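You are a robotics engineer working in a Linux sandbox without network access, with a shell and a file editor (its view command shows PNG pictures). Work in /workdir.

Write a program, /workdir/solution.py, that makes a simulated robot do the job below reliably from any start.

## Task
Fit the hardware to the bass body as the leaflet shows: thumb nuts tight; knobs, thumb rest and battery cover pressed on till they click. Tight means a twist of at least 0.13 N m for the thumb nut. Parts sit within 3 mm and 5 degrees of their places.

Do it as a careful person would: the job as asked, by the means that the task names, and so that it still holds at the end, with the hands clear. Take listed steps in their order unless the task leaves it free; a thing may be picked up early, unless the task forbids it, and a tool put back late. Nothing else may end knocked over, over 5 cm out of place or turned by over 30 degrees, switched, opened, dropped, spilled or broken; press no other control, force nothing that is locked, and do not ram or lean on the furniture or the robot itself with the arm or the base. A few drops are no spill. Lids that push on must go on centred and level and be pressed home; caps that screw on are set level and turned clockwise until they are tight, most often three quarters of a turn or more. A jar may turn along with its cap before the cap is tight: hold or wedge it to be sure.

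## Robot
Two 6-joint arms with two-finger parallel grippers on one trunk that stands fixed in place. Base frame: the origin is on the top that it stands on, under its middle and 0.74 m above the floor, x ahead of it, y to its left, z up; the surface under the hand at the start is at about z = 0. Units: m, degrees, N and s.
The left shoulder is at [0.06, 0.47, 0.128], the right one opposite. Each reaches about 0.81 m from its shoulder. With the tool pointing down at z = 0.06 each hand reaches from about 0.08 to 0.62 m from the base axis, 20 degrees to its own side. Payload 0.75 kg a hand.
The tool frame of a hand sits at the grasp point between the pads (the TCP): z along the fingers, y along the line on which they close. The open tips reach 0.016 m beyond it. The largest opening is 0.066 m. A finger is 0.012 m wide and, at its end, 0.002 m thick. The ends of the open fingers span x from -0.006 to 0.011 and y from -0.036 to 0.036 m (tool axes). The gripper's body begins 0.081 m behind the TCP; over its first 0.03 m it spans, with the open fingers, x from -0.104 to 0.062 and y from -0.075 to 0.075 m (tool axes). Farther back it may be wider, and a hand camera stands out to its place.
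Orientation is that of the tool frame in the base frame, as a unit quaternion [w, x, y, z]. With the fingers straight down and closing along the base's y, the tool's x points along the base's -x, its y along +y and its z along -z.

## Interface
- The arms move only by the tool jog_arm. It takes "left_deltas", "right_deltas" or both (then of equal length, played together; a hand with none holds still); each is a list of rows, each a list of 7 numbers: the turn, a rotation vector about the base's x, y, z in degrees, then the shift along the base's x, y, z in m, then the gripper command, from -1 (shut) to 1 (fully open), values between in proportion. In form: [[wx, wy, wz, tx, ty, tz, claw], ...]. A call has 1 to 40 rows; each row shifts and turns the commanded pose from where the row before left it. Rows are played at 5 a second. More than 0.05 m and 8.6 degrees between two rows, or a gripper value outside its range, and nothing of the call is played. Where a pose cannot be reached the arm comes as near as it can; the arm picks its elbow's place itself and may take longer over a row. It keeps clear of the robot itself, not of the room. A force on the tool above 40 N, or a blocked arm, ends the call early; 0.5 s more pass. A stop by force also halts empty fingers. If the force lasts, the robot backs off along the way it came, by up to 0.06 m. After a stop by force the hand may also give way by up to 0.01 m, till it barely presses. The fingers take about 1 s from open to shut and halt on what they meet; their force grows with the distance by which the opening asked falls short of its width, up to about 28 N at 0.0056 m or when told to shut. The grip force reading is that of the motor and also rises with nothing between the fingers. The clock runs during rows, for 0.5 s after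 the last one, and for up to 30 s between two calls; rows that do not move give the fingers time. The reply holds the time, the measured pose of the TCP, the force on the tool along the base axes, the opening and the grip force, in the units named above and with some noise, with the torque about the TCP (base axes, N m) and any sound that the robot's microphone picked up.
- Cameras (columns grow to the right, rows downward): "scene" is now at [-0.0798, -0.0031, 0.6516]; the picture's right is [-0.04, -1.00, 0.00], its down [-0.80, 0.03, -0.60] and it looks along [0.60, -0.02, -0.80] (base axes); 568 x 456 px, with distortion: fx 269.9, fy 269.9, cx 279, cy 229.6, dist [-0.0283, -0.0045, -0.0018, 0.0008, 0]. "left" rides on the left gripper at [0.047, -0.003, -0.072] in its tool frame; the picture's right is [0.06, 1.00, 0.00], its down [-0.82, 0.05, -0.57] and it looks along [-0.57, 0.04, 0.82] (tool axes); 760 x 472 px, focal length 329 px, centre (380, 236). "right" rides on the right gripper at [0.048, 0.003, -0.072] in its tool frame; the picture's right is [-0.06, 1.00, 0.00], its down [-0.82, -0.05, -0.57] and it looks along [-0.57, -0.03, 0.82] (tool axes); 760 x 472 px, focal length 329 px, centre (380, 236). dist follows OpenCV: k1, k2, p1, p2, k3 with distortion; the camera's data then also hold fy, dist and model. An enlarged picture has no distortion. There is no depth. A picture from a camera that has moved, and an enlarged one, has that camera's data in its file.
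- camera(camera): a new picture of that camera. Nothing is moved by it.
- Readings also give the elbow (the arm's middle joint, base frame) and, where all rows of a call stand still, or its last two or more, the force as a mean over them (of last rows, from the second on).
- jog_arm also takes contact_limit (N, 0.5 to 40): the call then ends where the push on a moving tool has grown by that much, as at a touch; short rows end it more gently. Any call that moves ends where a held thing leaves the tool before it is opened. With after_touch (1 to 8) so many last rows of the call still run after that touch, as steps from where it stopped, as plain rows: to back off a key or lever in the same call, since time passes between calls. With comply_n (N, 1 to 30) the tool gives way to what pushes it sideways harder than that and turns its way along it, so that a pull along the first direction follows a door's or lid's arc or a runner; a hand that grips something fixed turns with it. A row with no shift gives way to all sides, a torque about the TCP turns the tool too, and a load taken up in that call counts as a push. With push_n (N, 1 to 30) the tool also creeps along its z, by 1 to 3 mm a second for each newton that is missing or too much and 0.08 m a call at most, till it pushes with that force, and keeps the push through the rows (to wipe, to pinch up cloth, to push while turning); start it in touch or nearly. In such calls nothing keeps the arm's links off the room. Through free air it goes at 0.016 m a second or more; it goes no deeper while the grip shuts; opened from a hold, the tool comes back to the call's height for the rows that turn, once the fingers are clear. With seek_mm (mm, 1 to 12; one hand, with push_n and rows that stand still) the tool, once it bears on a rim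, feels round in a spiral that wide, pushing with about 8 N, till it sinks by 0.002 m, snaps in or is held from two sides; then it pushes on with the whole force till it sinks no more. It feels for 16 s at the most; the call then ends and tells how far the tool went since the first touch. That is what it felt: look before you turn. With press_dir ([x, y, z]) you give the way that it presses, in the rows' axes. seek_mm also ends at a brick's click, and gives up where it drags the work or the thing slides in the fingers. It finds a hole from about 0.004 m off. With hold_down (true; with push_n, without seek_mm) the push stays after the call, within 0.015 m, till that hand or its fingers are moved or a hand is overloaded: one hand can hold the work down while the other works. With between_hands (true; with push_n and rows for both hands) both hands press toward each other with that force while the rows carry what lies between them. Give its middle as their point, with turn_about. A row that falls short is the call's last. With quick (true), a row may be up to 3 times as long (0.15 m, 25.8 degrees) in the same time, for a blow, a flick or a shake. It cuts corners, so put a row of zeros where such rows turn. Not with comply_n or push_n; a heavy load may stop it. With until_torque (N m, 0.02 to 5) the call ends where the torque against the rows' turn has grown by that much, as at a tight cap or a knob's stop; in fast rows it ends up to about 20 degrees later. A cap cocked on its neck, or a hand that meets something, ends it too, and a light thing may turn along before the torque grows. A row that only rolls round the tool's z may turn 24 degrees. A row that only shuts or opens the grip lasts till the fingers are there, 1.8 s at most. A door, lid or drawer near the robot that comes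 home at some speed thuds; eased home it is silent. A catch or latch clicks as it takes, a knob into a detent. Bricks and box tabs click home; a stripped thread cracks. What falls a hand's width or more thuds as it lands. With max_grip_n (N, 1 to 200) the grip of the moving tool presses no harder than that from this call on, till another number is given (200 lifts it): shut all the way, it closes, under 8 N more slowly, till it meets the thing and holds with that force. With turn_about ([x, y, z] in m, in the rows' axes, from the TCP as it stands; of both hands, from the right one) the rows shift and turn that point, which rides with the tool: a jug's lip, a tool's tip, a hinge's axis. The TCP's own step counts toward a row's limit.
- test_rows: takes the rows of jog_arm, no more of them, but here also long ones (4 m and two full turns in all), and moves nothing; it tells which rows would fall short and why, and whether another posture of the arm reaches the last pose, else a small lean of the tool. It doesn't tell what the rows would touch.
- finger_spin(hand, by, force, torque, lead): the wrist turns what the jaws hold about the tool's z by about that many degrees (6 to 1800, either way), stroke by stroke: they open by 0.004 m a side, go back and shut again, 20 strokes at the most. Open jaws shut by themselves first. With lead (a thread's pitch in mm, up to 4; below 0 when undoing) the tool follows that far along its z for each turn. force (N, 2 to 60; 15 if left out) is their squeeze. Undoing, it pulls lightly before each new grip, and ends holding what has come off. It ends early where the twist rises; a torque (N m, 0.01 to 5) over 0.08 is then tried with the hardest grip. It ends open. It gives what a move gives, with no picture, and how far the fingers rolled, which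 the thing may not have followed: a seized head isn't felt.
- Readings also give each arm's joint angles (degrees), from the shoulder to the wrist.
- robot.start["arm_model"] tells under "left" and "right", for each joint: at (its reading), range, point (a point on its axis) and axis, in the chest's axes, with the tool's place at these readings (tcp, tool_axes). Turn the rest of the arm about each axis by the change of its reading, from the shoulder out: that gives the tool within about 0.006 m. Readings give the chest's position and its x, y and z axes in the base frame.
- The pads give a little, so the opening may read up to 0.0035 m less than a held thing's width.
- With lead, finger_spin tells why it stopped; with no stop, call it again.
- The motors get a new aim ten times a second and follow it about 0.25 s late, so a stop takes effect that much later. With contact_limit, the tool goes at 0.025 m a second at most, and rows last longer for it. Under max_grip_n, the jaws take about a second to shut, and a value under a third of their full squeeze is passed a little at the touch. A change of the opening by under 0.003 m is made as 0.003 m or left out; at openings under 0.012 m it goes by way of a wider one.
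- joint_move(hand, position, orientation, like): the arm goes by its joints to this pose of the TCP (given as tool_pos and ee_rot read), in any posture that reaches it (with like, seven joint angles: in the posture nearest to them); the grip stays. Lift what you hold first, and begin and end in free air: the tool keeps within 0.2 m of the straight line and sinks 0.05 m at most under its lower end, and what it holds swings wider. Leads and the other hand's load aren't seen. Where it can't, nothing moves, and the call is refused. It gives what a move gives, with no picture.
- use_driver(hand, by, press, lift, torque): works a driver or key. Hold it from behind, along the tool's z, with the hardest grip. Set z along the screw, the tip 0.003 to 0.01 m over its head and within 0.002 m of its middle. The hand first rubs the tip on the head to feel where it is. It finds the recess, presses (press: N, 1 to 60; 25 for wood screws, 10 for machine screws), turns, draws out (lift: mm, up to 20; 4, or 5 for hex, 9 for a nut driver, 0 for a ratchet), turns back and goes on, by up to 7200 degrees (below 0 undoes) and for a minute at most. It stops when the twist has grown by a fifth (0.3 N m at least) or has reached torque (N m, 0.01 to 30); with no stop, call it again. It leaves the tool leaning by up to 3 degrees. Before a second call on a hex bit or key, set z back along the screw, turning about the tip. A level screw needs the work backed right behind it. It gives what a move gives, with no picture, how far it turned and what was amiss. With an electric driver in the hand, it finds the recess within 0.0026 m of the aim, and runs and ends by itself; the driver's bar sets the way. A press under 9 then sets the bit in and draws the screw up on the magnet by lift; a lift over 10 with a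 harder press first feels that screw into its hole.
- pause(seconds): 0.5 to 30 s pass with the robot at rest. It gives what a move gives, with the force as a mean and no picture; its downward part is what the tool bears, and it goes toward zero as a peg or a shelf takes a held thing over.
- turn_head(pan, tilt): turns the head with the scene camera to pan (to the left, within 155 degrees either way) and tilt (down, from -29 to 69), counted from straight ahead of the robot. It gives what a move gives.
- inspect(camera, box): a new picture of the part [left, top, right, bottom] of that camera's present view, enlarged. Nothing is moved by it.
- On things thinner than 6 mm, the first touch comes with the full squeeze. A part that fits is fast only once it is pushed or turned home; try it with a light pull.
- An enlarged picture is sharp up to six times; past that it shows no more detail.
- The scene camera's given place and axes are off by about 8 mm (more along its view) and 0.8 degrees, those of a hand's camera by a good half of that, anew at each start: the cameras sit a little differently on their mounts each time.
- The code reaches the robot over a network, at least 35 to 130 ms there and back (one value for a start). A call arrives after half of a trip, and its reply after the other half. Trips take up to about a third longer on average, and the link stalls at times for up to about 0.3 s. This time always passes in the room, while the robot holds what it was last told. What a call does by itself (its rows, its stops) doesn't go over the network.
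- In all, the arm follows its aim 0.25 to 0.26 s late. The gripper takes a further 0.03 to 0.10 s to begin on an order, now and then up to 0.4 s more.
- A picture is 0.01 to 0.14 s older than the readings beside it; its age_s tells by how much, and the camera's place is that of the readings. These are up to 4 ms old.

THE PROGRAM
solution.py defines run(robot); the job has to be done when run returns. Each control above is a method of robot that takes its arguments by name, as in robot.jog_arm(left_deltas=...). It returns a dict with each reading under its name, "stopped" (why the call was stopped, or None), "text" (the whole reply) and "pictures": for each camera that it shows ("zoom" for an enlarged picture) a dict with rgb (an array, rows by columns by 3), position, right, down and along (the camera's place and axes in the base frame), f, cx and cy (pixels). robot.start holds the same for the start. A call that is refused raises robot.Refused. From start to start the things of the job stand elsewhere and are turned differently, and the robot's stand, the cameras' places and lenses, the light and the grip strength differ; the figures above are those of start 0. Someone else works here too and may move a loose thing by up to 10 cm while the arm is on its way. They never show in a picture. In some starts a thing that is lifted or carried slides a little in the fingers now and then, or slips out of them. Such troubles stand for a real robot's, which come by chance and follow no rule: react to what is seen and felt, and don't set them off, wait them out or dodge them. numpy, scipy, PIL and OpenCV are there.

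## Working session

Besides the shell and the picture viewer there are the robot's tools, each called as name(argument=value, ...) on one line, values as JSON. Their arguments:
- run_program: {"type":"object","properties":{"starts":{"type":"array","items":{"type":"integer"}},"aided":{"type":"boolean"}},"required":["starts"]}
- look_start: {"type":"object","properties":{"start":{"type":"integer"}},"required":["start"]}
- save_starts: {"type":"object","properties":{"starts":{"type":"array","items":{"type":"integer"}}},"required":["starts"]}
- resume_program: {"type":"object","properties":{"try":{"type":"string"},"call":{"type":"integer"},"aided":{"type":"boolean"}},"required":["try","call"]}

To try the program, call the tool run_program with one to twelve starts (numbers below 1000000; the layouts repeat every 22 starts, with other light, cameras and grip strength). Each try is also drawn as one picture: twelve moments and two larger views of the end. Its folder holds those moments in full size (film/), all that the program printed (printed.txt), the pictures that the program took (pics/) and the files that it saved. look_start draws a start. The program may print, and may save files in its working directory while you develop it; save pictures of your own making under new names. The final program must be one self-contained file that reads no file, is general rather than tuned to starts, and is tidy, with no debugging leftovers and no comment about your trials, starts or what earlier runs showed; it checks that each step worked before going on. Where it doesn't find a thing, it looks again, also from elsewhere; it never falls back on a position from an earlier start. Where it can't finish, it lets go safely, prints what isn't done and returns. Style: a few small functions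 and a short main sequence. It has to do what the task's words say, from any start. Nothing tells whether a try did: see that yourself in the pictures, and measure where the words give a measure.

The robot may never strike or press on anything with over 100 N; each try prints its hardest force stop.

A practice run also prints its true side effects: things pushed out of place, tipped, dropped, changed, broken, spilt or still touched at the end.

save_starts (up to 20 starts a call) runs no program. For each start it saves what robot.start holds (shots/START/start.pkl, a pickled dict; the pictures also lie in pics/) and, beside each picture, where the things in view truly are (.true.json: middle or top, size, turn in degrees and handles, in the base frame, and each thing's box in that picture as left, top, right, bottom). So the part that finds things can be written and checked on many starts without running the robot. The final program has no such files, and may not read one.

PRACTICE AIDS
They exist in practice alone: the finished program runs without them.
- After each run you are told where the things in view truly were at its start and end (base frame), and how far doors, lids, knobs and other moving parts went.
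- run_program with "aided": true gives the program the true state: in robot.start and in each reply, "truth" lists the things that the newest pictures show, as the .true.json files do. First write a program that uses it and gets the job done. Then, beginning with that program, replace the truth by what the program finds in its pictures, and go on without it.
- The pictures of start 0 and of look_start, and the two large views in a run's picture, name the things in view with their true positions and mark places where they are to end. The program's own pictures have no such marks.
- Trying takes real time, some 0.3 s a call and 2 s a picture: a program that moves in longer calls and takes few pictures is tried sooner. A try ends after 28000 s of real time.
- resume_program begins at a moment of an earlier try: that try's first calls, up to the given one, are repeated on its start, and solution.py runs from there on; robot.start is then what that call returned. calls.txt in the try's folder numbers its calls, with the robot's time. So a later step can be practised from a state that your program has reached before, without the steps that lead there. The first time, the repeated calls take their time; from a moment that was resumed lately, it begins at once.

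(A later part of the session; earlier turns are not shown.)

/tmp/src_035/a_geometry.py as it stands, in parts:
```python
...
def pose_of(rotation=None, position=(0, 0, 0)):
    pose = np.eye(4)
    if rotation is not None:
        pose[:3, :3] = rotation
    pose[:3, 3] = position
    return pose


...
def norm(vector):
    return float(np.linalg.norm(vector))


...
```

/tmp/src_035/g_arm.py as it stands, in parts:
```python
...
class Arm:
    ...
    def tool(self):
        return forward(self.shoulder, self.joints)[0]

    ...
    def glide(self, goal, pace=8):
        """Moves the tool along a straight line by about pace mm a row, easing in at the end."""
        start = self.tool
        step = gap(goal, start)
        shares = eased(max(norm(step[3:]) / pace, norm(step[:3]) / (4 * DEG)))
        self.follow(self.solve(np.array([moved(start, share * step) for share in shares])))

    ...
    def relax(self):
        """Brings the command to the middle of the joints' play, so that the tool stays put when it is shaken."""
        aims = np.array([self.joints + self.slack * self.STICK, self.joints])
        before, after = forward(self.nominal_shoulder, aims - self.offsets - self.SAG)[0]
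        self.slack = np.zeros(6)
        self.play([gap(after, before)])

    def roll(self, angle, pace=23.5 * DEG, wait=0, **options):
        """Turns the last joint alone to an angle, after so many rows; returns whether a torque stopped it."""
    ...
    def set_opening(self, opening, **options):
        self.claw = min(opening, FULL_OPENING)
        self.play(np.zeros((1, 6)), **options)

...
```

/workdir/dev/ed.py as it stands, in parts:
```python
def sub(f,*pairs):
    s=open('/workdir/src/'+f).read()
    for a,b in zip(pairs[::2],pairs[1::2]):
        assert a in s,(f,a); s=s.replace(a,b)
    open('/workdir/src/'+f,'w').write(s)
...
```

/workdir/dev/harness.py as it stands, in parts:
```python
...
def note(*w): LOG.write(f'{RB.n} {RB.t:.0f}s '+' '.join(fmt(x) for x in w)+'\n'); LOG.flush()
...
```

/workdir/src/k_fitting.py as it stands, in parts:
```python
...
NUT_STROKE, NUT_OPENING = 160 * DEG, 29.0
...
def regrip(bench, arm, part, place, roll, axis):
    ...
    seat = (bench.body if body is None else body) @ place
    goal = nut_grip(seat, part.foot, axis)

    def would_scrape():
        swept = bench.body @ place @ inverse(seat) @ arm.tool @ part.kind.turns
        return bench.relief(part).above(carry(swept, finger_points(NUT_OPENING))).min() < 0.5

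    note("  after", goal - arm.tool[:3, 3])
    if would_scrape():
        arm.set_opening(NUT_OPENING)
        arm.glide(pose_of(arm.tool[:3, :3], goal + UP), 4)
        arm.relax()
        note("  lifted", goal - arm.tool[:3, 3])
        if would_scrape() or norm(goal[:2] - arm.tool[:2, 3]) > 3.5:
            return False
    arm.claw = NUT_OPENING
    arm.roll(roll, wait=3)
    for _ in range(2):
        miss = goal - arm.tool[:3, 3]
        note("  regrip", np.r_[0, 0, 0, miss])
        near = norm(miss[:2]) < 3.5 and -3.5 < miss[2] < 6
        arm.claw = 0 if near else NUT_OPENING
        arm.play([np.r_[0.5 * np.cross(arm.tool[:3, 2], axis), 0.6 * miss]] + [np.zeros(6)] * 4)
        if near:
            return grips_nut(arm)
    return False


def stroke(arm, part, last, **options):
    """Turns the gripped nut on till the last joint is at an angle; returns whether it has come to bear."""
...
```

```bash
cd /workdir/dev && python3 - <<'E'
from ed import *
sub('k_fitting.py','''    if would_scrape():
        arm.set_opening(NUT_OPENING)
        arm.glide(pose_of(arm.tool[:3, :3], goal + UP), 4)
        arm.relax()
        note("  lifted", goal - arm.tool[:3, 3])
        if would_scrape() or norm(goal[:2] - arm.tool[:2, 3]) > 3.5:
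            return False
    arm.claw = NUT_OPENING
    arm.roll(roll, wait=3)
    for _ in range(2):
''','''    for _ in range(2):
        if would_scrape():
            arm.set_opening(NUT_OPENING)
            arm.glide(pose_of(arm.tool[:3, :3], goal + UP), 4)
            arm.relax()
            note("  lifted", goal - arm.tool[:3, 3])
    if would_scrape() or norm(goal[:2] - arm.tool[:2, 3]) > 3.5:
        return False
    arm.claw = NUT_OPENING
    arm.roll(roll, wait=3)
    for _ in range(4):
''')
E
cd .. && python3 dev/lint.py
```

```text
unused: ['misses', 'crease', 'shortfall', 'misses', 'would_scrape']
long: []
```

run_program(starts=[77,80,92,96,58,34,99,102,118,85,86,103], aided=true)

```text
start 77: the program ran to its end; ended at 1257 s after 613 calls; force stops 0; side effects: none; picture: runs/036_start77/film.png
truly, at the start (base frame, m): bass body middle [0.287, 0.023, 0.028], turned 0.0 degrees; pickup middle [0.373, 0.241, 0.014], turned 149.0 degrees; pickup middle [0.382, 0.399, 0.014], turned 173.0 degrees; preamp module middle [0.216, 0.293, 0.009], turned -35.0 degrees; block battery middle [0.556, 0.237, 0.009], turned -17.0 degrees; bridge plate middle [0.419, -0.186, 0.006], turned -80.0 degrees; saddle middle [0.38, -0.468, 0.009], turned 60.0 degrees; saddle middle [0.146, -0.349, 0.009], turned -73.0 degrees; saddle middle [0.528, -0.514, 0.009], turned -101.0 degrees; saddle middle [0.394, -0.307, 0.009], turned -143.0 degrees; control plate middle [0.144, -0.23, 0.016], turned -173.0 degrees; battery cover middle [0.573, 0.336, 0.006], turned 50.0 degrees; thumb rest middle [0.481, 0.317, 0.008], turned 89.0 degrees; dome knob middle [0.467, 0.245, 0.009], turned 168.0 degrees; dome knob middle [0.538, 0.423, 0.009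], turned -122.0 degrees; dome knob middle [0.671, 0.238, 0.009], turned 133.0 degrees
truly, at the end (base frame, m): bass body middle [0.285, 0.025, 0.028], turned -2.0 degrees; pickup middle [0.251, 0.031, 0.04], turned 178.0 degrees; pickup middle [0.336, 0.028, 0.04], turned 178.0 degrees; preamp module middle [0.216, 0.293, 0.009], turned -35.0 degrees; block battery middle [0.556, 0.237, 0.009], turned -17.0 degrees; bridge plate middle [0.427, 0.026, 0.046], turned -2.0 degrees; saddle middle [0.38, -0.468, 0.009], turned 60.0 degrees; saddle middle [0.146, -0.349, 0.009], turned -73.0 degrees; saddle middle [0.528, -0.514, 0.009], turned -101.0 degrees; saddle middle [0.394, -0.307, 0.009], turned -143.0 degrees; control plate middle [0.37, -0.074, 0.044], turned 178.0 degrees; battery cover middle [0.573, 0.336, 0.006], turned 50.0 degrees; thumb rest middle [0.481, 0.317, 0.008], turned 89.0 degrees; dome knob middle [0.467, 0.245, 0.009], turned 168.0 degrees; dome knob middle [0.538, 0.423, 0.009], turned -122.0 degrees; dome knob middle [0.671, 0.238, 0.009], turned 133.0 degrees
The thumb nut is tight at 0.23 N m.
The thumb nut is tight at 0.22 N m.
The thumb nut is tight at 0.26 N m.
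The thumb nut is tight at 0.23 N m.
calls 613 robot s 1256.9 real 1636 cpu 102 MB 582

start 80: the program ran to its end; ended at 1205 s after 574 calls; force stops 0; side effects: none; picture: runs/036_start80/film.png
truly, at the start (base frame, m): bass body middle [0.287, 0.022, 0.028], turned -171.0 degrees; pickup middle [0.397, 0.239, 0.014], turned -99.0 degrees; pickup middle [0.345, 0.417, 0.014], turned -64.0 degrees; preamp module middle [0.336, 0.323, 0.009], turned 25.0 degrees; block battery middle [0.245, 0.326, 0.009], turned -52.0 degrees; bridge plate middle [0.379, -0.293, 0.006], turned -158.0 degrees; saddle middle [0.548, -0.438, 0.009], turned -148.0 degrees; saddle middle [0.533, -0.343, 0.009], turned -66.0 degrees; saddle middle [0.581, -0.388, 0.009], turned -164.0 degrees; saddle middle [0.3, -0.184, 0.009], turned -117.0 degrees; control plate middle [0.259, -0.401, 0.016], turned 63.0 degrees; battery cover middle [0.556, 0.445, 0.006], turned 55.0 degrees; thumb rest middle [0.617, 0.254, 0.008], turned -46.0 degrees; dome knob middle [0.526, 0.227, 0.009], turned -27.0 degrees; dome knob middle [0.495, 0.36, 0.009], turned -157.0 degrees; dome knob middle [0.499, 0.285, 0.009], turned -132.0 degrees
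truly, at the end (base frame, m): bass body middle [0.285, 0.02, 0.028], turned -169.0 degrees; pickup middle [0.319, 0.022, 0.04], turned -169.0 degrees; pickup middle [0.236, 0.006, 0.04], turned -169.0 degrees; preamp module middle [0.336, 0.323, 0.009], turned 25.0 degrees; block battery middle [0.245, 0.326, 0.009], turned -52.0 degrees; bridge plate middle [0.146, -0.011, 0.046], turned -169.0 degrees; saddle middle [0.548, -0.438, 0.009], turned -148.0 degrees; saddle middle [0.533, -0.343, 0.009], turned -66.0 degrees; saddle middle [0.581, -0.388, 0.009], turned -164.0 degrees; saddle middle [0.3, -0.184, 0.009], turned -117.0 degrees; control plate middle [0.179, 0.098, 0.044], turned -169.0 degrees; battery cover middle [0.556, 0.445, 0.006], turned 55.0 degrees; thumb rest middle [0.617, 0.254, 0.008], turned -46.0 degrees; dome knob middle [0.526, 0.227, 0.009], turned -27.0 degrees; dome knob middle [0.495, 0.36, 0.009], turned -157.0 degrees; dome knob middle [0.499, 0.285, 0.009], turned -132.0 degrees
The thumb nut is tight at 0.24 N m.
The thumb nut is tight at 0.23 N m.
The thumb nut is tight at 0.23 N m.
The thumb nut is tight at 0.25 N m.
calls 574 robot s 1205.2 real 1571 cpu 105 MB 278

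start 92: the program ran to its end; ended at 1696 s after 937 calls; force stops 0; side effects: none; picture: runs/036_start92/film.png
truly, at the start (base frame, m): bass body middle [0.298, -0.005, 0.028], turned -3.0 degrees; pickup middle [0.541, 0.418, 0.014], turned 111.0 degrees; pickup middle [0.308, 0.29, 0.014], turned -135.0 degrees; preamp module middle [0.349, 0.202, 0.009], turned -163.0 degrees; block battery middle [0.281, 0.438, 0.009], turned -114.0 degrees; bridge plate middle [0.457, -0.282, 0.006], turned 92.0 degrees; saddle middle [0.353, -0.48, 0.009], turned 75.0 degrees; saddle middle [0.151, -0.222, 0.009], turned -117.0 degrees; saddle middle [0.206, -0.242, 0.009], turned -85.0 degrees; saddle middle [0.535, -0.352, 0.009], turned 13.0 degrees; control plate middle [0.227, -0.413, 0.016], turned -109.0 degrees; battery cover middle [0.607, 0.256, 0.006], turned -82.0 degrees; thumb rest middle [0.15, 0.249, 0.008], turned -159.0 degrees; dome knob middle [0.414, 0.358, 0.009], turned -59.0 degrees; dome knob middle [0.552, 0.321, 0.009], turned -28.0 degrees; dome knob middle [0.4, 0.45, 0.009], turned -120.0 degrees
truly, at the end (base frame, m): bass body middle [0.338, -0.08, 0.028], turned 31.0 degrees; pickup middle [0.38, -0.05, 0.04], turned 31.0 degrees; pickup middle [0.307, -0.094, 0.04], turned -148.0 degrees; preamp module middle [0.349, 0.202, 0.009], turned -163.0 degrees; block battery middle [0.281, 0.438, 0.009], turned -114.0 degrees; bridge plate middle [0.459, -0.002, 0.046], turned -149.0 degrees; saddle middle [0.353, -0.48, 0.009], turned 75.0 degrees; saddle middle [0.151, -0.222, 0.009], turned -117.0 degrees; saddle middle [0.206, -0.242, 0.009], turned -85.0 degrees; saddle middle [0.535, -0.352, 0.009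], turned 13.0 degrees; control plate middle [0.465, -0.116, 0.044], turned -149.0 degrees; battery cover middle [0.607, 0.256, 0.006], turned -82.0 degrees; thumb rest middle [0.15, 0.249, 0.008], turned -159.0 degrees; dome knob middle [0.414, 0.358, 0.009], turned -59.0 degrees; dome knob middle [0.552, 0.321, 0.009], turned -28.0 degrees; dome knob middle [0.4, 0.45, 0.009], turned -120.0 degrees
The thumb nut is tight at 0.26 N m.
The thumb nut is tight at 0.22 N m.
The thumb nut is tight at 0.25 N m.
FAILED thumb nut
calls 937 robot s 1695.3 real 1975 cpu 140 MB 319

start 96: the program ran to its end; ended at 1067 s after 525 calls; force stops 0; side effects: none; picture: runs/036_start96/film.png
truly, at the start (base frame, m): bass body middle [0.277, -0.025, 0.028], turned -3.0 degrees; pickup middle [0.25, 0.465, 0.014], turned 106.0 degrees; pickup middle [0.255, 0.282, 0.014], turned -59.0 degrees; preamp module middle [0.526, 0.199, 0.009], turned -170.0 degrees; block battery middle [0.428, 0.358, 0.009], turned -29.0 degrees; bridge plate middle [0.4, -0.318, 0.006], turned -83.0 degrees; saddle middle [0.428, -0.411, 0.009], turned 87.0 degrees; saddle middle [0.5, -0.48, 0.009], turned 41.0 degrees; saddle middle [0.439, -0.502, 0.009], turned -53.0 degrees; saddle middle [0.572, -0.366, 0.009], turned 102.0 degrees; control plate middle [0.226, -0.384, 0.016], turned 149.0 degrees; battery cover middle [0.457, 0.285, 0.006], turned 69.0 degrees; thumb rest middle [0.374, 0.234, 0.008], turned 30.0 degrees; dome knob middle [0.647, 0.412, 0.009], turned 61.0 degrees; dome knob middle [0.551, 0.282, 0.009], turned 28.0 degrees; dome knob middle [0.395, 0.448, 0.009], turned 140.0 degrees
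truly, at the end (base frame, m): bass body middle [0.271, -0.028, 0.028], turned -4.0 degrees; pickup middle [0.322, -0.028, 0.04], turned -4.0 degrees; pickup middle [0.237, -0.022, 0.04], turned 176.0 degrees; preamp module middle [0.526, 0.199, 0.009], turned -170.0 degrees; block battery middle [0.428, 0.358, 0.009], turned -29.0 degrees; bridge plate middle [0.414, -0.034, 0.046], turned -4.0 degrees; saddle middle [0.428, -0.411, 0.009], turned 87.0 degrees; saddle middle [0.5, -0.48, 0.009], turned 41.0 degrees; saddle middle [0.439, -0.502, 0.009], turned -53.0 degrees; saddle middle [0.572, -0.366, 0.009], turned 102.0 degrees; control plate middle [0.353, -0.131, 0.044], turned -4.0 degrees; battery cover middle [0.457, 0.285, 0.006], turned 69.0 degrees; thumb rest middle [0.374, 0.234, 0.008], turned 30.0 degrees; dome knob middle [0.647, 0.412, 0.009], turned 61.0 degrees; dome knob middle [0.551, 0.282, 0.009], turned 28.0 degrees; dome knob middle [0.395, 0.448, 0.009], turned 140.0 degrees
The thumb nut is tight at 0.23 N m.
The thumb nut is tight at 0.24 N m.
The thumb nut is tight at 0.24 N m.
The thumb nut is tight at 0.24 N m.
calls 525 robot s 1067.1 real 1402 cpu 95 MB 585

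start 58: the program ran to its end; ended at 1248 s after 599 calls; force stops 0; side effects: none; picture: runs/036_start58/film.png
truly, at the start (base frame, m): bass body middle [0.287, 0.022, 0.028], turned -171.0 degrees; pickup middle [0.397, 0.239, 0.014], turned -99.0 degrees; pickup middle [0.345, 0.417, 0.014], turned -64.0 degrees; preamp module middle [0.336, 0.323, 0.009], turned 25.0 degrees; block battery middle [0.245, 0.326, 0.009], turned -52.0 degrees; bridge plate middle [0.379, -0.293, 0.006], turned -158.0 degrees; saddle middle [0.548, -0.438, 0.009], turned -148.0 degrees; saddle middle [0.533, -0.343, 0.009], turned -66.0 degrees; saddle middle [0.581, -0.388, 0.009], turned -164.0 degrees; saddle middle [0.3, -0.184, 0.009], turned -117.0 degrees; control plate middle [0.259, -0.401, 0.016], turned 63.0 degrees; battery cover middle [0.556, 0.445, 0.006], turned 55.0 degrees; thumb rest middle [0.617, 0.254, 0.008], turned -46.0 degrees; dome knob middle [0.526, 0.227, 0.009], turned -27.0 degrees; dome knob middle [0.495, 0.36, 0.009], turned -157.0 degrees; dome knob middle [0.499, 0.285, 0.009], turned -132.0 degrees
truly, at the end (base frame, m): bass body middle [0.284, 0.015, 0.028], turned -167.0 degrees; pickup middle [0.318, 0.018, 0.04], turned -167.0 degrees; pickup middle [0.235, -0.001, 0.04], turned -167.0 degrees; preamp module middle [0.336, 0.323, 0.009], turned 25.0 degrees; block battery middle [0.245, 0.326, 0.009], turned -52.0 degrees; bridge plate middle [0.145, -0.023, 0.046], turned 14.0 degrees; saddle middle [0.548, -0.438, 0.009], turned -148.0 degrees; saddle middle [0.533, -0.343, 0.009], turned -66.0 degrees; saddle middle [0.581, -0.388, 0.009], turned -164.0 degrees; saddle middle [0.3, -0.184,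 0.009], turned -117.0 degrees; control plate middle [0.175, 0.088, 0.044], turned -166.0 degrees; battery cover middle [0.556, 0.445, 0.006], turned 55.0 degrees; thumb rest middle [0.617, 0.254, 0.008], turned -46.0 degrees; dome knob middle [0.526, 0.227, 0.009], turned -27.0 degrees; dome knob middle [0.495, 0.36, 0.009], turned -157.0 degrees; dome knob middle [0.499, 0.285, 0.009], turned -132.0 degrees
The thumb nut is tight at 0.23 N m.
The thumb nut is tight at 0.27 N m.
The thumb nut is tight at 0.23 N m.
The thumb nut is tight at 0.24 N m.
calls 599 robot s 1247.5 real 1564 cpu 123 MB 594

start 34: the program ran to its end; ended at 1241 s after 624 calls; force stops 0; side effects: none; picture: runs/036_start34/film.png
truly, at the start (base frame, m): bass body middle [0.297, -0.011, 0.028], turned -177.0 degrees; pickup middle [0.656, 0.265, 0.014], turned -4.0 degrees; pickup middle [0.242, 0.344, 0.014], turned -153.0 degrees; preamp module middle [0.522, 0.277, 0.009], turned 16.0 degrees; block battery middle [0.445, 0.441, 0.009], turned -174.0 degrees; bridge plate middle [0.356, -0.314, 0.006], turned 96.0 degrees; saddle middle [0.506, -0.53, 0.009], turned -87.0 degrees; saddle middle [0.529, -0.403, 0.009], turned -104.0 degrees; saddle middle [0.341, -0.416, 0.009], turned -97.0 degrees; saddle middle [0.556, -0.49, 0.009], turned 178.0 degrees; control plate middle [0.639, -0.438, 0.016], turned -99.0 degrees; battery cover middle [0.291, 0.201, 0.006], turned 163.0 degrees; thumb rest middle [0.343, 0.317, 0.008], turned -94.0 degrees; dome knob middle [0.448, 0.215, 0.009], turned -51.0 degrees; dome knob middle [0.392, 0.262, 0.009], turned 72.0 degrees; dome knob middle [0.543, 0.337, 0.009], turned 47.0 degrees
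truly, at the end (base frame, m): bass body middle [0.292, -0.019, 0.028], turned -172.0 degrees; pickup middle [0.242, -0.031, 0.04], turned 8.0 degrees; pickup middle [0.326, -0.02, 0.04], turned -172.0 degrees; preamp module middle [0.522, 0.277, 0.009], turned 16.0 degrees; block battery middle [0.445, 0.441, 0.009], turned -174.0 degrees; bridge plate middle [0.151, -0.043, 0.046], turned -172.0 degrees; saddle middle [0.506, -0.53, 0.009], turned -87.0 degrees; saddle middle [0.529, -0.403, 0.009], turned -104.0 degrees; saddle middle [0.341, -0.416, 0.009], turned -97.0 degrees; saddle middle [0.556, -0.49, 0.009], turned 178.0 degrees; control plate middle [0.19, 0.065, 0.044], turned 8.0 degrees; battery cover middle [0.291, 0.201, 0.006], turned 163.0 degrees; thumb rest middle [0.343, 0.317, 0.008], turned -94.0 degrees; dome knob middle [0.448, 0.215, 0.009], turned -51.0 degrees; dome knob middle [0.392, 0.262, 0.009], turned 72.0 degrees; dome knob middle [0.543, 0.337, 0.009], turned 47.0 degrees
The thumb nut is tight at 0.27 N m.
The thumb nut is tight at 0.22 N m.
The thumb nut is tight at 0.24 N m.
The thumb nut is tight at 0.25 N m.
calls 624 robot s 1240.7 real 1607 cpu 106 MB 446

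start 99: the program ran to its end; ended at 1103 s after 552 calls; force stops 0; side effects: none; picture: runs/036_start99/film.png
truly, at the start (base frame, m): bass body middle [0.287, 0.023, 0.028], turned 0.0 degrees; pickup middle [0.373, 0.241, 0.014], turned 149.0 degrees; pickup middle [0.382, 0.399, 0.014], turned 173.0 degrees; preamp module middle [0.216, 0.293, 0.009], turned -35.0 degrees; block battery middle [0.556, 0.237, 0.009], turned -17.0 degrees; bridge plate middle [0.419, -0.186, 0.006], turned -80.0 degrees; saddle middle [0.38, -0.468, 0.009], turned 60.0 degrees; saddle middle [0.146, -0.349, 0.009], turned -73.0 degrees; saddle middle [0.528, -0.514, 0.009], turned -101.0 degrees; saddle middle [0.394, -0.307, 0.009], turned -143.0 degrees; control plate middle [0.144, -0.23, 0.016], turned -173.0 degrees; battery cover middle [0.573, 0.336, 0.006], turned 50.0 degrees; thumb rest middle [0.481, 0.317, 0.008], turned 89.0 degrees; dome knob middle [0.467, 0.245, 0.009], turned 168.0 degrees; dome knob middle [0.538, 0.423, 0.009], turned -122.0 degrees; dome knob middle [0.671, 0.238, 0.009], turned 133.0 degrees
truly, at the end (base frame, m): bass body middle [0.281, 0.017, 0.028], turned -3.0 degrees; pickup middle [0.247, 0.023, 0.04], turned 177.0 degrees; pickup middle [0.333, 0.019, 0.04], turned 177.0 degrees; preamp module middle [0.216, 0.293, 0.009], turned -35.0 degrees; block battery middle [0.556, 0.237, 0.009], turned -17.0 degrees; bridge plate middle [0.425, 0.014, 0.046], turned -3.0 degrees; saddle middle [0.38, -0.468, 0.009], turned 60.0 degrees; saddle middle [0.146, -0.349, 0.009], turned -73.0 degrees; saddle middle [0.528, -0.514, 0.009], turned -101.0 degrees; saddle middle [0.394, -0.307, 0.009], turned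 -143.0 degrees; control plate middle [0.365, -0.084, 0.044], turned 177.0 degrees; battery cover middle [0.573, 0.336, 0.006], turned 50.0 degrees; thumb rest middle [0.481, 0.317, 0.008], turned 89.0 degrees; dome knob middle [0.467, 0.245, 0.009], turned 168.0 degrees; dome knob middle [0.538, 0.423, 0.009], turned -122.0 degrees; dome knob middle [0.671, 0.238, 0.009], turned 133.0 degrees
The thumb nut is tight at 0.23 N m.
The thumb nut is tight at 0.27 N m.
The thumb nut is tight at 0.25 N m.
The thumb nut is tight at 0.24 N m.
calls 552 robot s 1102.5 real 1429 cpu 93 MB 577

start 102: the program ran to its end; ended at 1177 s after 623 calls; force stops 0; side effects: none; picture: runs/036_start102/film.png
truly, at the start (base frame, m): bass body middle [0.287, 0.022, 0.028], turned -171.0 degrees; pickup middle [0.397, 0.24, 0.014], turned -99.0 degrees; pickup middle [0.344, 0.417, 0.014], turned -64.0 degrees; preamp module middle [0.336, 0.323, 0.009], turned 25.0 degrees; block battery middle [0.245, 0.326, 0.009], turned -52.0 degrees; bridge plate middle [0.379, -0.293, 0.006], turned -158.0 degrees; saddle middle [0.548, -0.437, 0.009], turned -148.0 degrees; saddle middle [0.533, -0.343, 0.009], turned -66.0 degrees; saddle middle [0.581, -0.388, 0.009], turned -164.0 degrees; saddle middle [0.3, -0.184, 0.009], turned -117.0 degrees; control plate middle [0.259, -0.401, 0.016], turned 63.0 degrees; battery cover middle [0.556, 0.445, 0.006], turned 55.0 degrees; thumb rest middle [0.617, 0.254, 0.008], turned -46.0 degrees; dome knob middle [0.526, 0.227, 0.009], turned -27.0 degrees; dome knob middle [0.495, 0.36, 0.009], turned -157.0 degrees; dome knob middle [0.499, 0.285, 0.009], turned -132.0 degrees
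truly, at the end (base frame, m): bass body middle [0.267, -0.008, 0.028], turned -156.0 degrees; pickup middle [0.3, 0.002, 0.04], turned -156.0 degrees; pickup middle [0.222, -0.033, 0.04], turned -156.0 degrees; preamp module middle [0.336, 0.323, 0.009], turned 25.0 degrees; block battery middle [0.245, 0.326, 0.009], turned -52.0 degrees; bridge plate middle [0.138, -0.071, 0.046], turned -156.0 degrees; saddle middle [0.548, -0.437, 0.009], turned -148.0 degrees; saddle middle [0.533, -0.343, 0.009], turned -66.0 degrees; saddle middle [0.581, -0.388, 0.009], turned -164.0 degrees; saddle middle [0.3, -0.184, 0.009], turned -117.0 degrees; control plate middle [0.146, 0.043, 0.044], turned -156.0 degrees; battery cover middle [0.556, 0.445, 0.006], turned 55.0 degrees; thumb rest middle [0.617, 0.254, 0.008], turned -46.0 degrees; dome knob middle [0.526, 0.227, 0.009], turned -27.0 degrees; dome knob middle [0.495, 0.36, 0.009], turned -157.0 degrees; dome knob middle [0.499, 0.285, 0.009], turned -132.0 degrees
The thumb nut is tight at 0.25 N m.
The thumb nut is tight at 0.24 N m.
The thumb nut is tight at 0.22 N m.
The thumb nut is tight at 0.23 N m.
calls 623 robot s 1177.4 real 1530 cpu 104 MB 314

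start 118: the program ran to its end; ended at 1221 s after 596 calls; force stops 1, the hardest at 40 N; side effects: none; picture: runs/036_start118/film.png
truly, at the start (base frame, m): bass body middle [0.277, -0.025, 0.028], turned -3.0 degrees; pickup middle [0.25, 0.465, 0.014], turned 106.0 degrees; pickup middle [0.255, 0.282, 0.014], turned -59.0 degrees; preamp module middle [0.526, 0.199, 0.009], turned -170.0 degrees; block battery middle [0.428, 0.358, 0.009], turned -29.0 degrees; bridge plate middle [0.4, -0.318, 0.006], turned -83.0 degrees; saddle middle [0.428, -0.411, 0.009], turned 87.0 degrees; saddle middle [0.5, -0.48, 0.009], turned 41.0 degrees; saddle middle [0.439, -0.502, 0.009], turned -53.0 degrees; saddle middle [0.572, -0.366, 0.009], turned 102.0 degrees; control plate middle [0.226, -0.384, 0.016], turned 149.0 degrees; battery cover middle [0.457, 0.285, 0.006], turned 69.0 degrees; thumb rest middle [0.374, 0.234, 0.008], turned 30.0 degrees; dome knob middle [0.647, 0.412, 0.009], turned 61.0 degrees; dome knob middle [0.551, 0.282, 0.009], turned 28.0 degrees; dome knob middle [0.395, 0.448, 0.009], turned 140.0 degrees
truly, at the end (base frame, m): bass body middle [0.274, -0.023, 0.028], turned -2.0 degrees; pickup middle [0.326, -0.021, 0.04], turned -2.0 degrees; pickup middle [0.241, -0.018, 0.04], turned 178.0 degrees; preamp module middle [0.526, 0.199, 0.009], turned -170.0 degrees; block battery middle [0.428, 0.358, 0.009], turned -29.0 degrees; bridge plate middle [0.418, -0.024, 0.046], turned -2.0 degrees; saddle middle [0.428, -0.411, 0.009], turned 87.0 degrees; saddle middle [0.5, -0.48, 0.009], turned 41.0 degrees; saddle middle [0.439, -0.502, 0.009], turned -53.0 degrees; saddle middle [0.572, -0.366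, 0.009], turned 102.0 degrees; control plate middle [0.36, -0.123, 0.044], turned 178.0 degrees; battery cover middle [0.457, 0.285, 0.006], turned 69.0 degrees; thumb rest middle [0.374, 0.234, 0.008], turned 30.0 degrees; dome knob middle [0.647, 0.412, 0.009], turned 61.0 degrees; dome knob middle [0.551, 0.282, 0.009], turned 28.0 degrees; dome knob middle [0.395, 0.448, 0.009], turned 140.0 degrees
The thumb nut is tight at 0.26 N m.
The thumb nut is tight at 0.23 N m.
The thumb nut is tight at 0.25 N m.
The thumb nut is tight at 0.23 N m.
calls 596 robot s 1220.7 real 1568 cpu 93 MB 279

start 85: the program ran to its end; ended at 1301 s after 622 calls; force stops 0; side effects: none; picture: runs/036_start85/film.png
truly, at the start (base frame, m): bass body middle [0.289, -0.063, 0.028], turned -1.0 degrees; pickup middle [0.4, 0.237, 0.014], turned -117.0 degrees; pickup middle [0.254, 0.362, 0.014], turned -21.0 degrees; preamp module middle [0.498, 0.31, 0.009], turned -159.0 degrees; block battery middle [0.557, 0.385, 0.009], turned 12.0 degrees; bridge plate middle [0.322, -0.589, 0.006], turned -87.0 degrees; saddle middle [0.17, -0.415, 0.009], turned -74.0 degrees; saddle middle [0.464, -0.325, 0.009], turned -156.0 degrees; saddle middle [0.465, -0.256, 0.009], turned -114.0 degrees; saddle middle [0.652, -0.288, 0.009], turned 93.0 degrees; control plate middle [0.317, -0.324, 0.016], turned -172.0 degrees; battery cover middle [0.394, 0.397, 0.006], turned -12.0 degrees; thumb rest middle [0.569, 0.292, 0.008], turned -86.0 degrees; dome knob middle [0.292, 0.127, 0.009], turned 136.0 degrees; dome knob middle [0.44, 0.138, 0.009], turned -155.0 degrees; dome knob middle [0.325, 0.342, 0.009], turned 25.0 degrees
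truly, at the end (base frame, m): bass body middle [0.278, -0.077, 0.028], turned -9.0 degrees; pickup middle [0.245, -0.068, 0.04], turned 172.0 degrees; pickup middle [0.328, -0.081, 0.04], turned 171.0 degrees; preamp module middle [0.498, 0.31, 0.009], turned -159.0 degrees; block battery middle [0.557, 0.385, 0.009], turned 12.0 degrees; bridge plate middle [0.42, -0.095, 0.046], turned -9.0 degrees; saddle middle [0.17, -0.415, 0.009], turned -74.0 degrees; saddle middle [0.464, -0.325, 0.009], turned -156.0 degrees; saddle middle [0.465, -0.256, 0.009], turned -114.0 degrees; saddle middle [0.652, -0.288, 0.009], turned 93.0 degrees; control plate middle [0.351, -0.185, 0.044], turned 171.0 degrees; battery cover middle [0.394, 0.397, 0.006], turned -12.0 degrees; thumb rest middle [0.569, 0.292, 0.008], turned -86.0 degrees; dome knob middle [0.292, 0.127, 0.009], turned 136.0 degrees; dome knob middle [0.44, 0.138, 0.009], turned -155.0 degrees; dome knob middle [0.325, 0.342, 0.009], turned 25.0 degrees
The thumb nut is tight at 0.25 N m.
The thumb nut is tight at 0.23 N m.
The thumb nut is tight at 0.23 N m.
The thumb nut is tight at 0.23 N m.
calls 622 robot s 1300.7 real 1669 cpu 102 MB 582

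start 86: the program ran to its end; ended at 1029 s after 512 calls; force stops 0; side effects: none; picture: runs/036_start86/film.png
truly, at the start (base frame, m): bass body middle [0.286, -0.004, 0.028], turned 175.0 degrees; pickup middle [0.446, 0.464, 0.014], turned 59.0 degrees; pickup middle [0.241, 0.223, 0.014], turned 68.0 degrees; preamp module middle [0.352, 0.195, 0.009], turned 39.0 degrees; block battery middle [0.196, 0.339, 0.009], turned -163.0 degrees; bridge plate middle [0.133, -0.298, 0.006], turned 110.0 degrees; saddle middle [0.481, -0.336, 0.009], turned -25.0 degrees; saddle middle [0.262, -0.249, 0.009], turned 80.0 degrees; saddle middle [0.285, -0.348, 0.009], turned 106.0 degrees; saddle middle [0.521, -0.532, 0.009], turned 55.0 degrees; control plate middle [0.304, -0.549, 0.016], turned -14.0 degrees; battery cover middle [0.695, 0.299, 0.006], turned -71.0 degrees; thumb rest middle [0.671, 0.214, 0.008], turned -156.0 degrees; dome knob middle [0.511, 0.237, 0.009], turned 32.0 degrees; dome knob middle [0.353, 0.392, 0.009], turned 74.0 degrees; dome knob middle [0.254, 0.402, 0.009], turned -53.0 degrees
truly, at the end (base frame, m): bass body middle [0.285, -0.007, 0.028], turned 176.0 degrees; pickup middle [0.234, -0.008, 0.04], turned -4.0 degrees; pickup middle [0.319, -0.013, 0.04], turned -4.0 degrees; preamp module middle [0.352, 0.195, 0.009], turned 39.0 degrees; block battery middle [0.196, 0.339, 0.009], turned -163.0 degrees; bridge plate middle [0.142, -0.001, 0.046], turned 176.0 degrees; saddle middle [0.481, -0.336, 0.009], turned -25.0 degrees; saddle middle [0.262, -0.249, 0.009], turned 80.0 degrees; saddle middle [0.285, -0.348, 0.009], turned 106.0 degrees; saddle middle [0.521, -0.532, 0.009],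 turned 55.0 degrees; control plate middle [0.203, 0.095, 0.044], turned 176.0 degrees; battery cover middle [0.695, 0.299, 0.006], turned -71.0 degrees; thumb rest middle [0.671, 0.214, 0.008], turned -156.0 degrees; dome knob middle [0.511, 0.237, 0.009], turned 32.0 degrees; dome knob middle [0.353, 0.392, 0.009], turned 74.0 degrees; dome knob middle [0.254, 0.402, 0.009], turned -53.0 degrees
The thumb nut is tight at 0.28 N m.
The thumb nut is tight at 0.28 N m.
The thumb nut is tight at 0.22 N m.
The thumb nut is tight at 0.25 N m.
calls 512 robot s 1029.0 real 1340 cpu 101 MB 590

start 103: the program ran to its end; ended at 1250 s after 597 calls; force stops 0; side effects: none; picture: runs/036_start103/film.png
truly, at the start (base frame, m): bass body middle [0.261, 0.005, 0.028], turned 81.0 degrees; pickup middle [0.435, 0.333, 0.014], turned -165.0 degrees; pickup middle [0.47, 0.465, 0.014], turned 159.0 degrees; preamp module middle [0.212, 0.276, 0.009], turned 49.0 degrees; block battery middle [0.617, 0.243, 0.009], turned 163.0 degrees; bridge plate middle [0.357, -0.274, 0.006], turned -99.0 degrees; saddle middle [0.529, -0.49, 0.009], turned 12.0 degrees; saddle middle [0.437, -0.392, 0.009], turned -52.0 degrees; saddle middle [0.477, -0.47, 0.009], turned -11.0 degrees; saddle middle [0.617, -0.293, 0.009], turned -19.0 degrees; control plate middle [0.264, -0.424, 0.016], turned -5.0 degrees; battery cover middle [0.295, 0.375, 0.006], turned 11.0 degrees; thumb rest middle [0.524, 0.257, 0.008], turned -31.0 degrees; dome knob middle [0.599, 0.4, 0.009], turned 53.0 degrees; dome knob middle [0.354, 0.327, 0.009], turned 1.0 degrees; dome knob middle [0.223, 0.331, 0.009], turned -157.0 degrees
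truly, at the end (base frame, m): bass body middle [0.26, 0.005, 0.028], turned 80.0 degrees; pickup middle [0.25, -0.029, 0.04], turned -100.0 degrees; pickup middle [0.264, 0.055, 0.04], turned 80.0 degrees; preamp module middle [0.212, 0.276, 0.009], turned 49.0 degrees; block battery middle [0.617, 0.243, 0.009], turned 163.0 degrees; bridge plate middle [0.28, 0.146, 0.046], turned 80.0 degrees; saddle middle [0.529, -0.49, 0.009], turned 12.0 degrees; saddle middle [0.437, -0.392, 0.009], turned -52.0 degrees; saddle middle [0.477, -0.47, 0.009], turned -11.0 degrees; saddle middle [0.617, -0.293, 0.009], turned -19.0 degrees; control plate middle [0.37, 0.076, 0.044], turned 80.0 degrees; battery cover middle [0.295, 0.375, 0.006], turned 11.0 degrees; thumb rest middle [0.524, 0.257, 0.008], turned -31.0 degrees; dome knob middle [0.599, 0.4, 0.009], turned 53.0 degrees; dome knob middle [0.354, 0.327, 0.009], turned 1.0 degrees; dome knob middle [0.223, 0.331, 0.009], turned -157.0 degrees
The thumb nut is tight at 0.23 N m.
The thumb nut is tight at 0.22 N m.
The thumb nut is tight at 0.24 N m.
The thumb nut is tight at 0.23 N m.
calls 597 robot s 1250.2 real 1590 cpu 102 MB 593
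```

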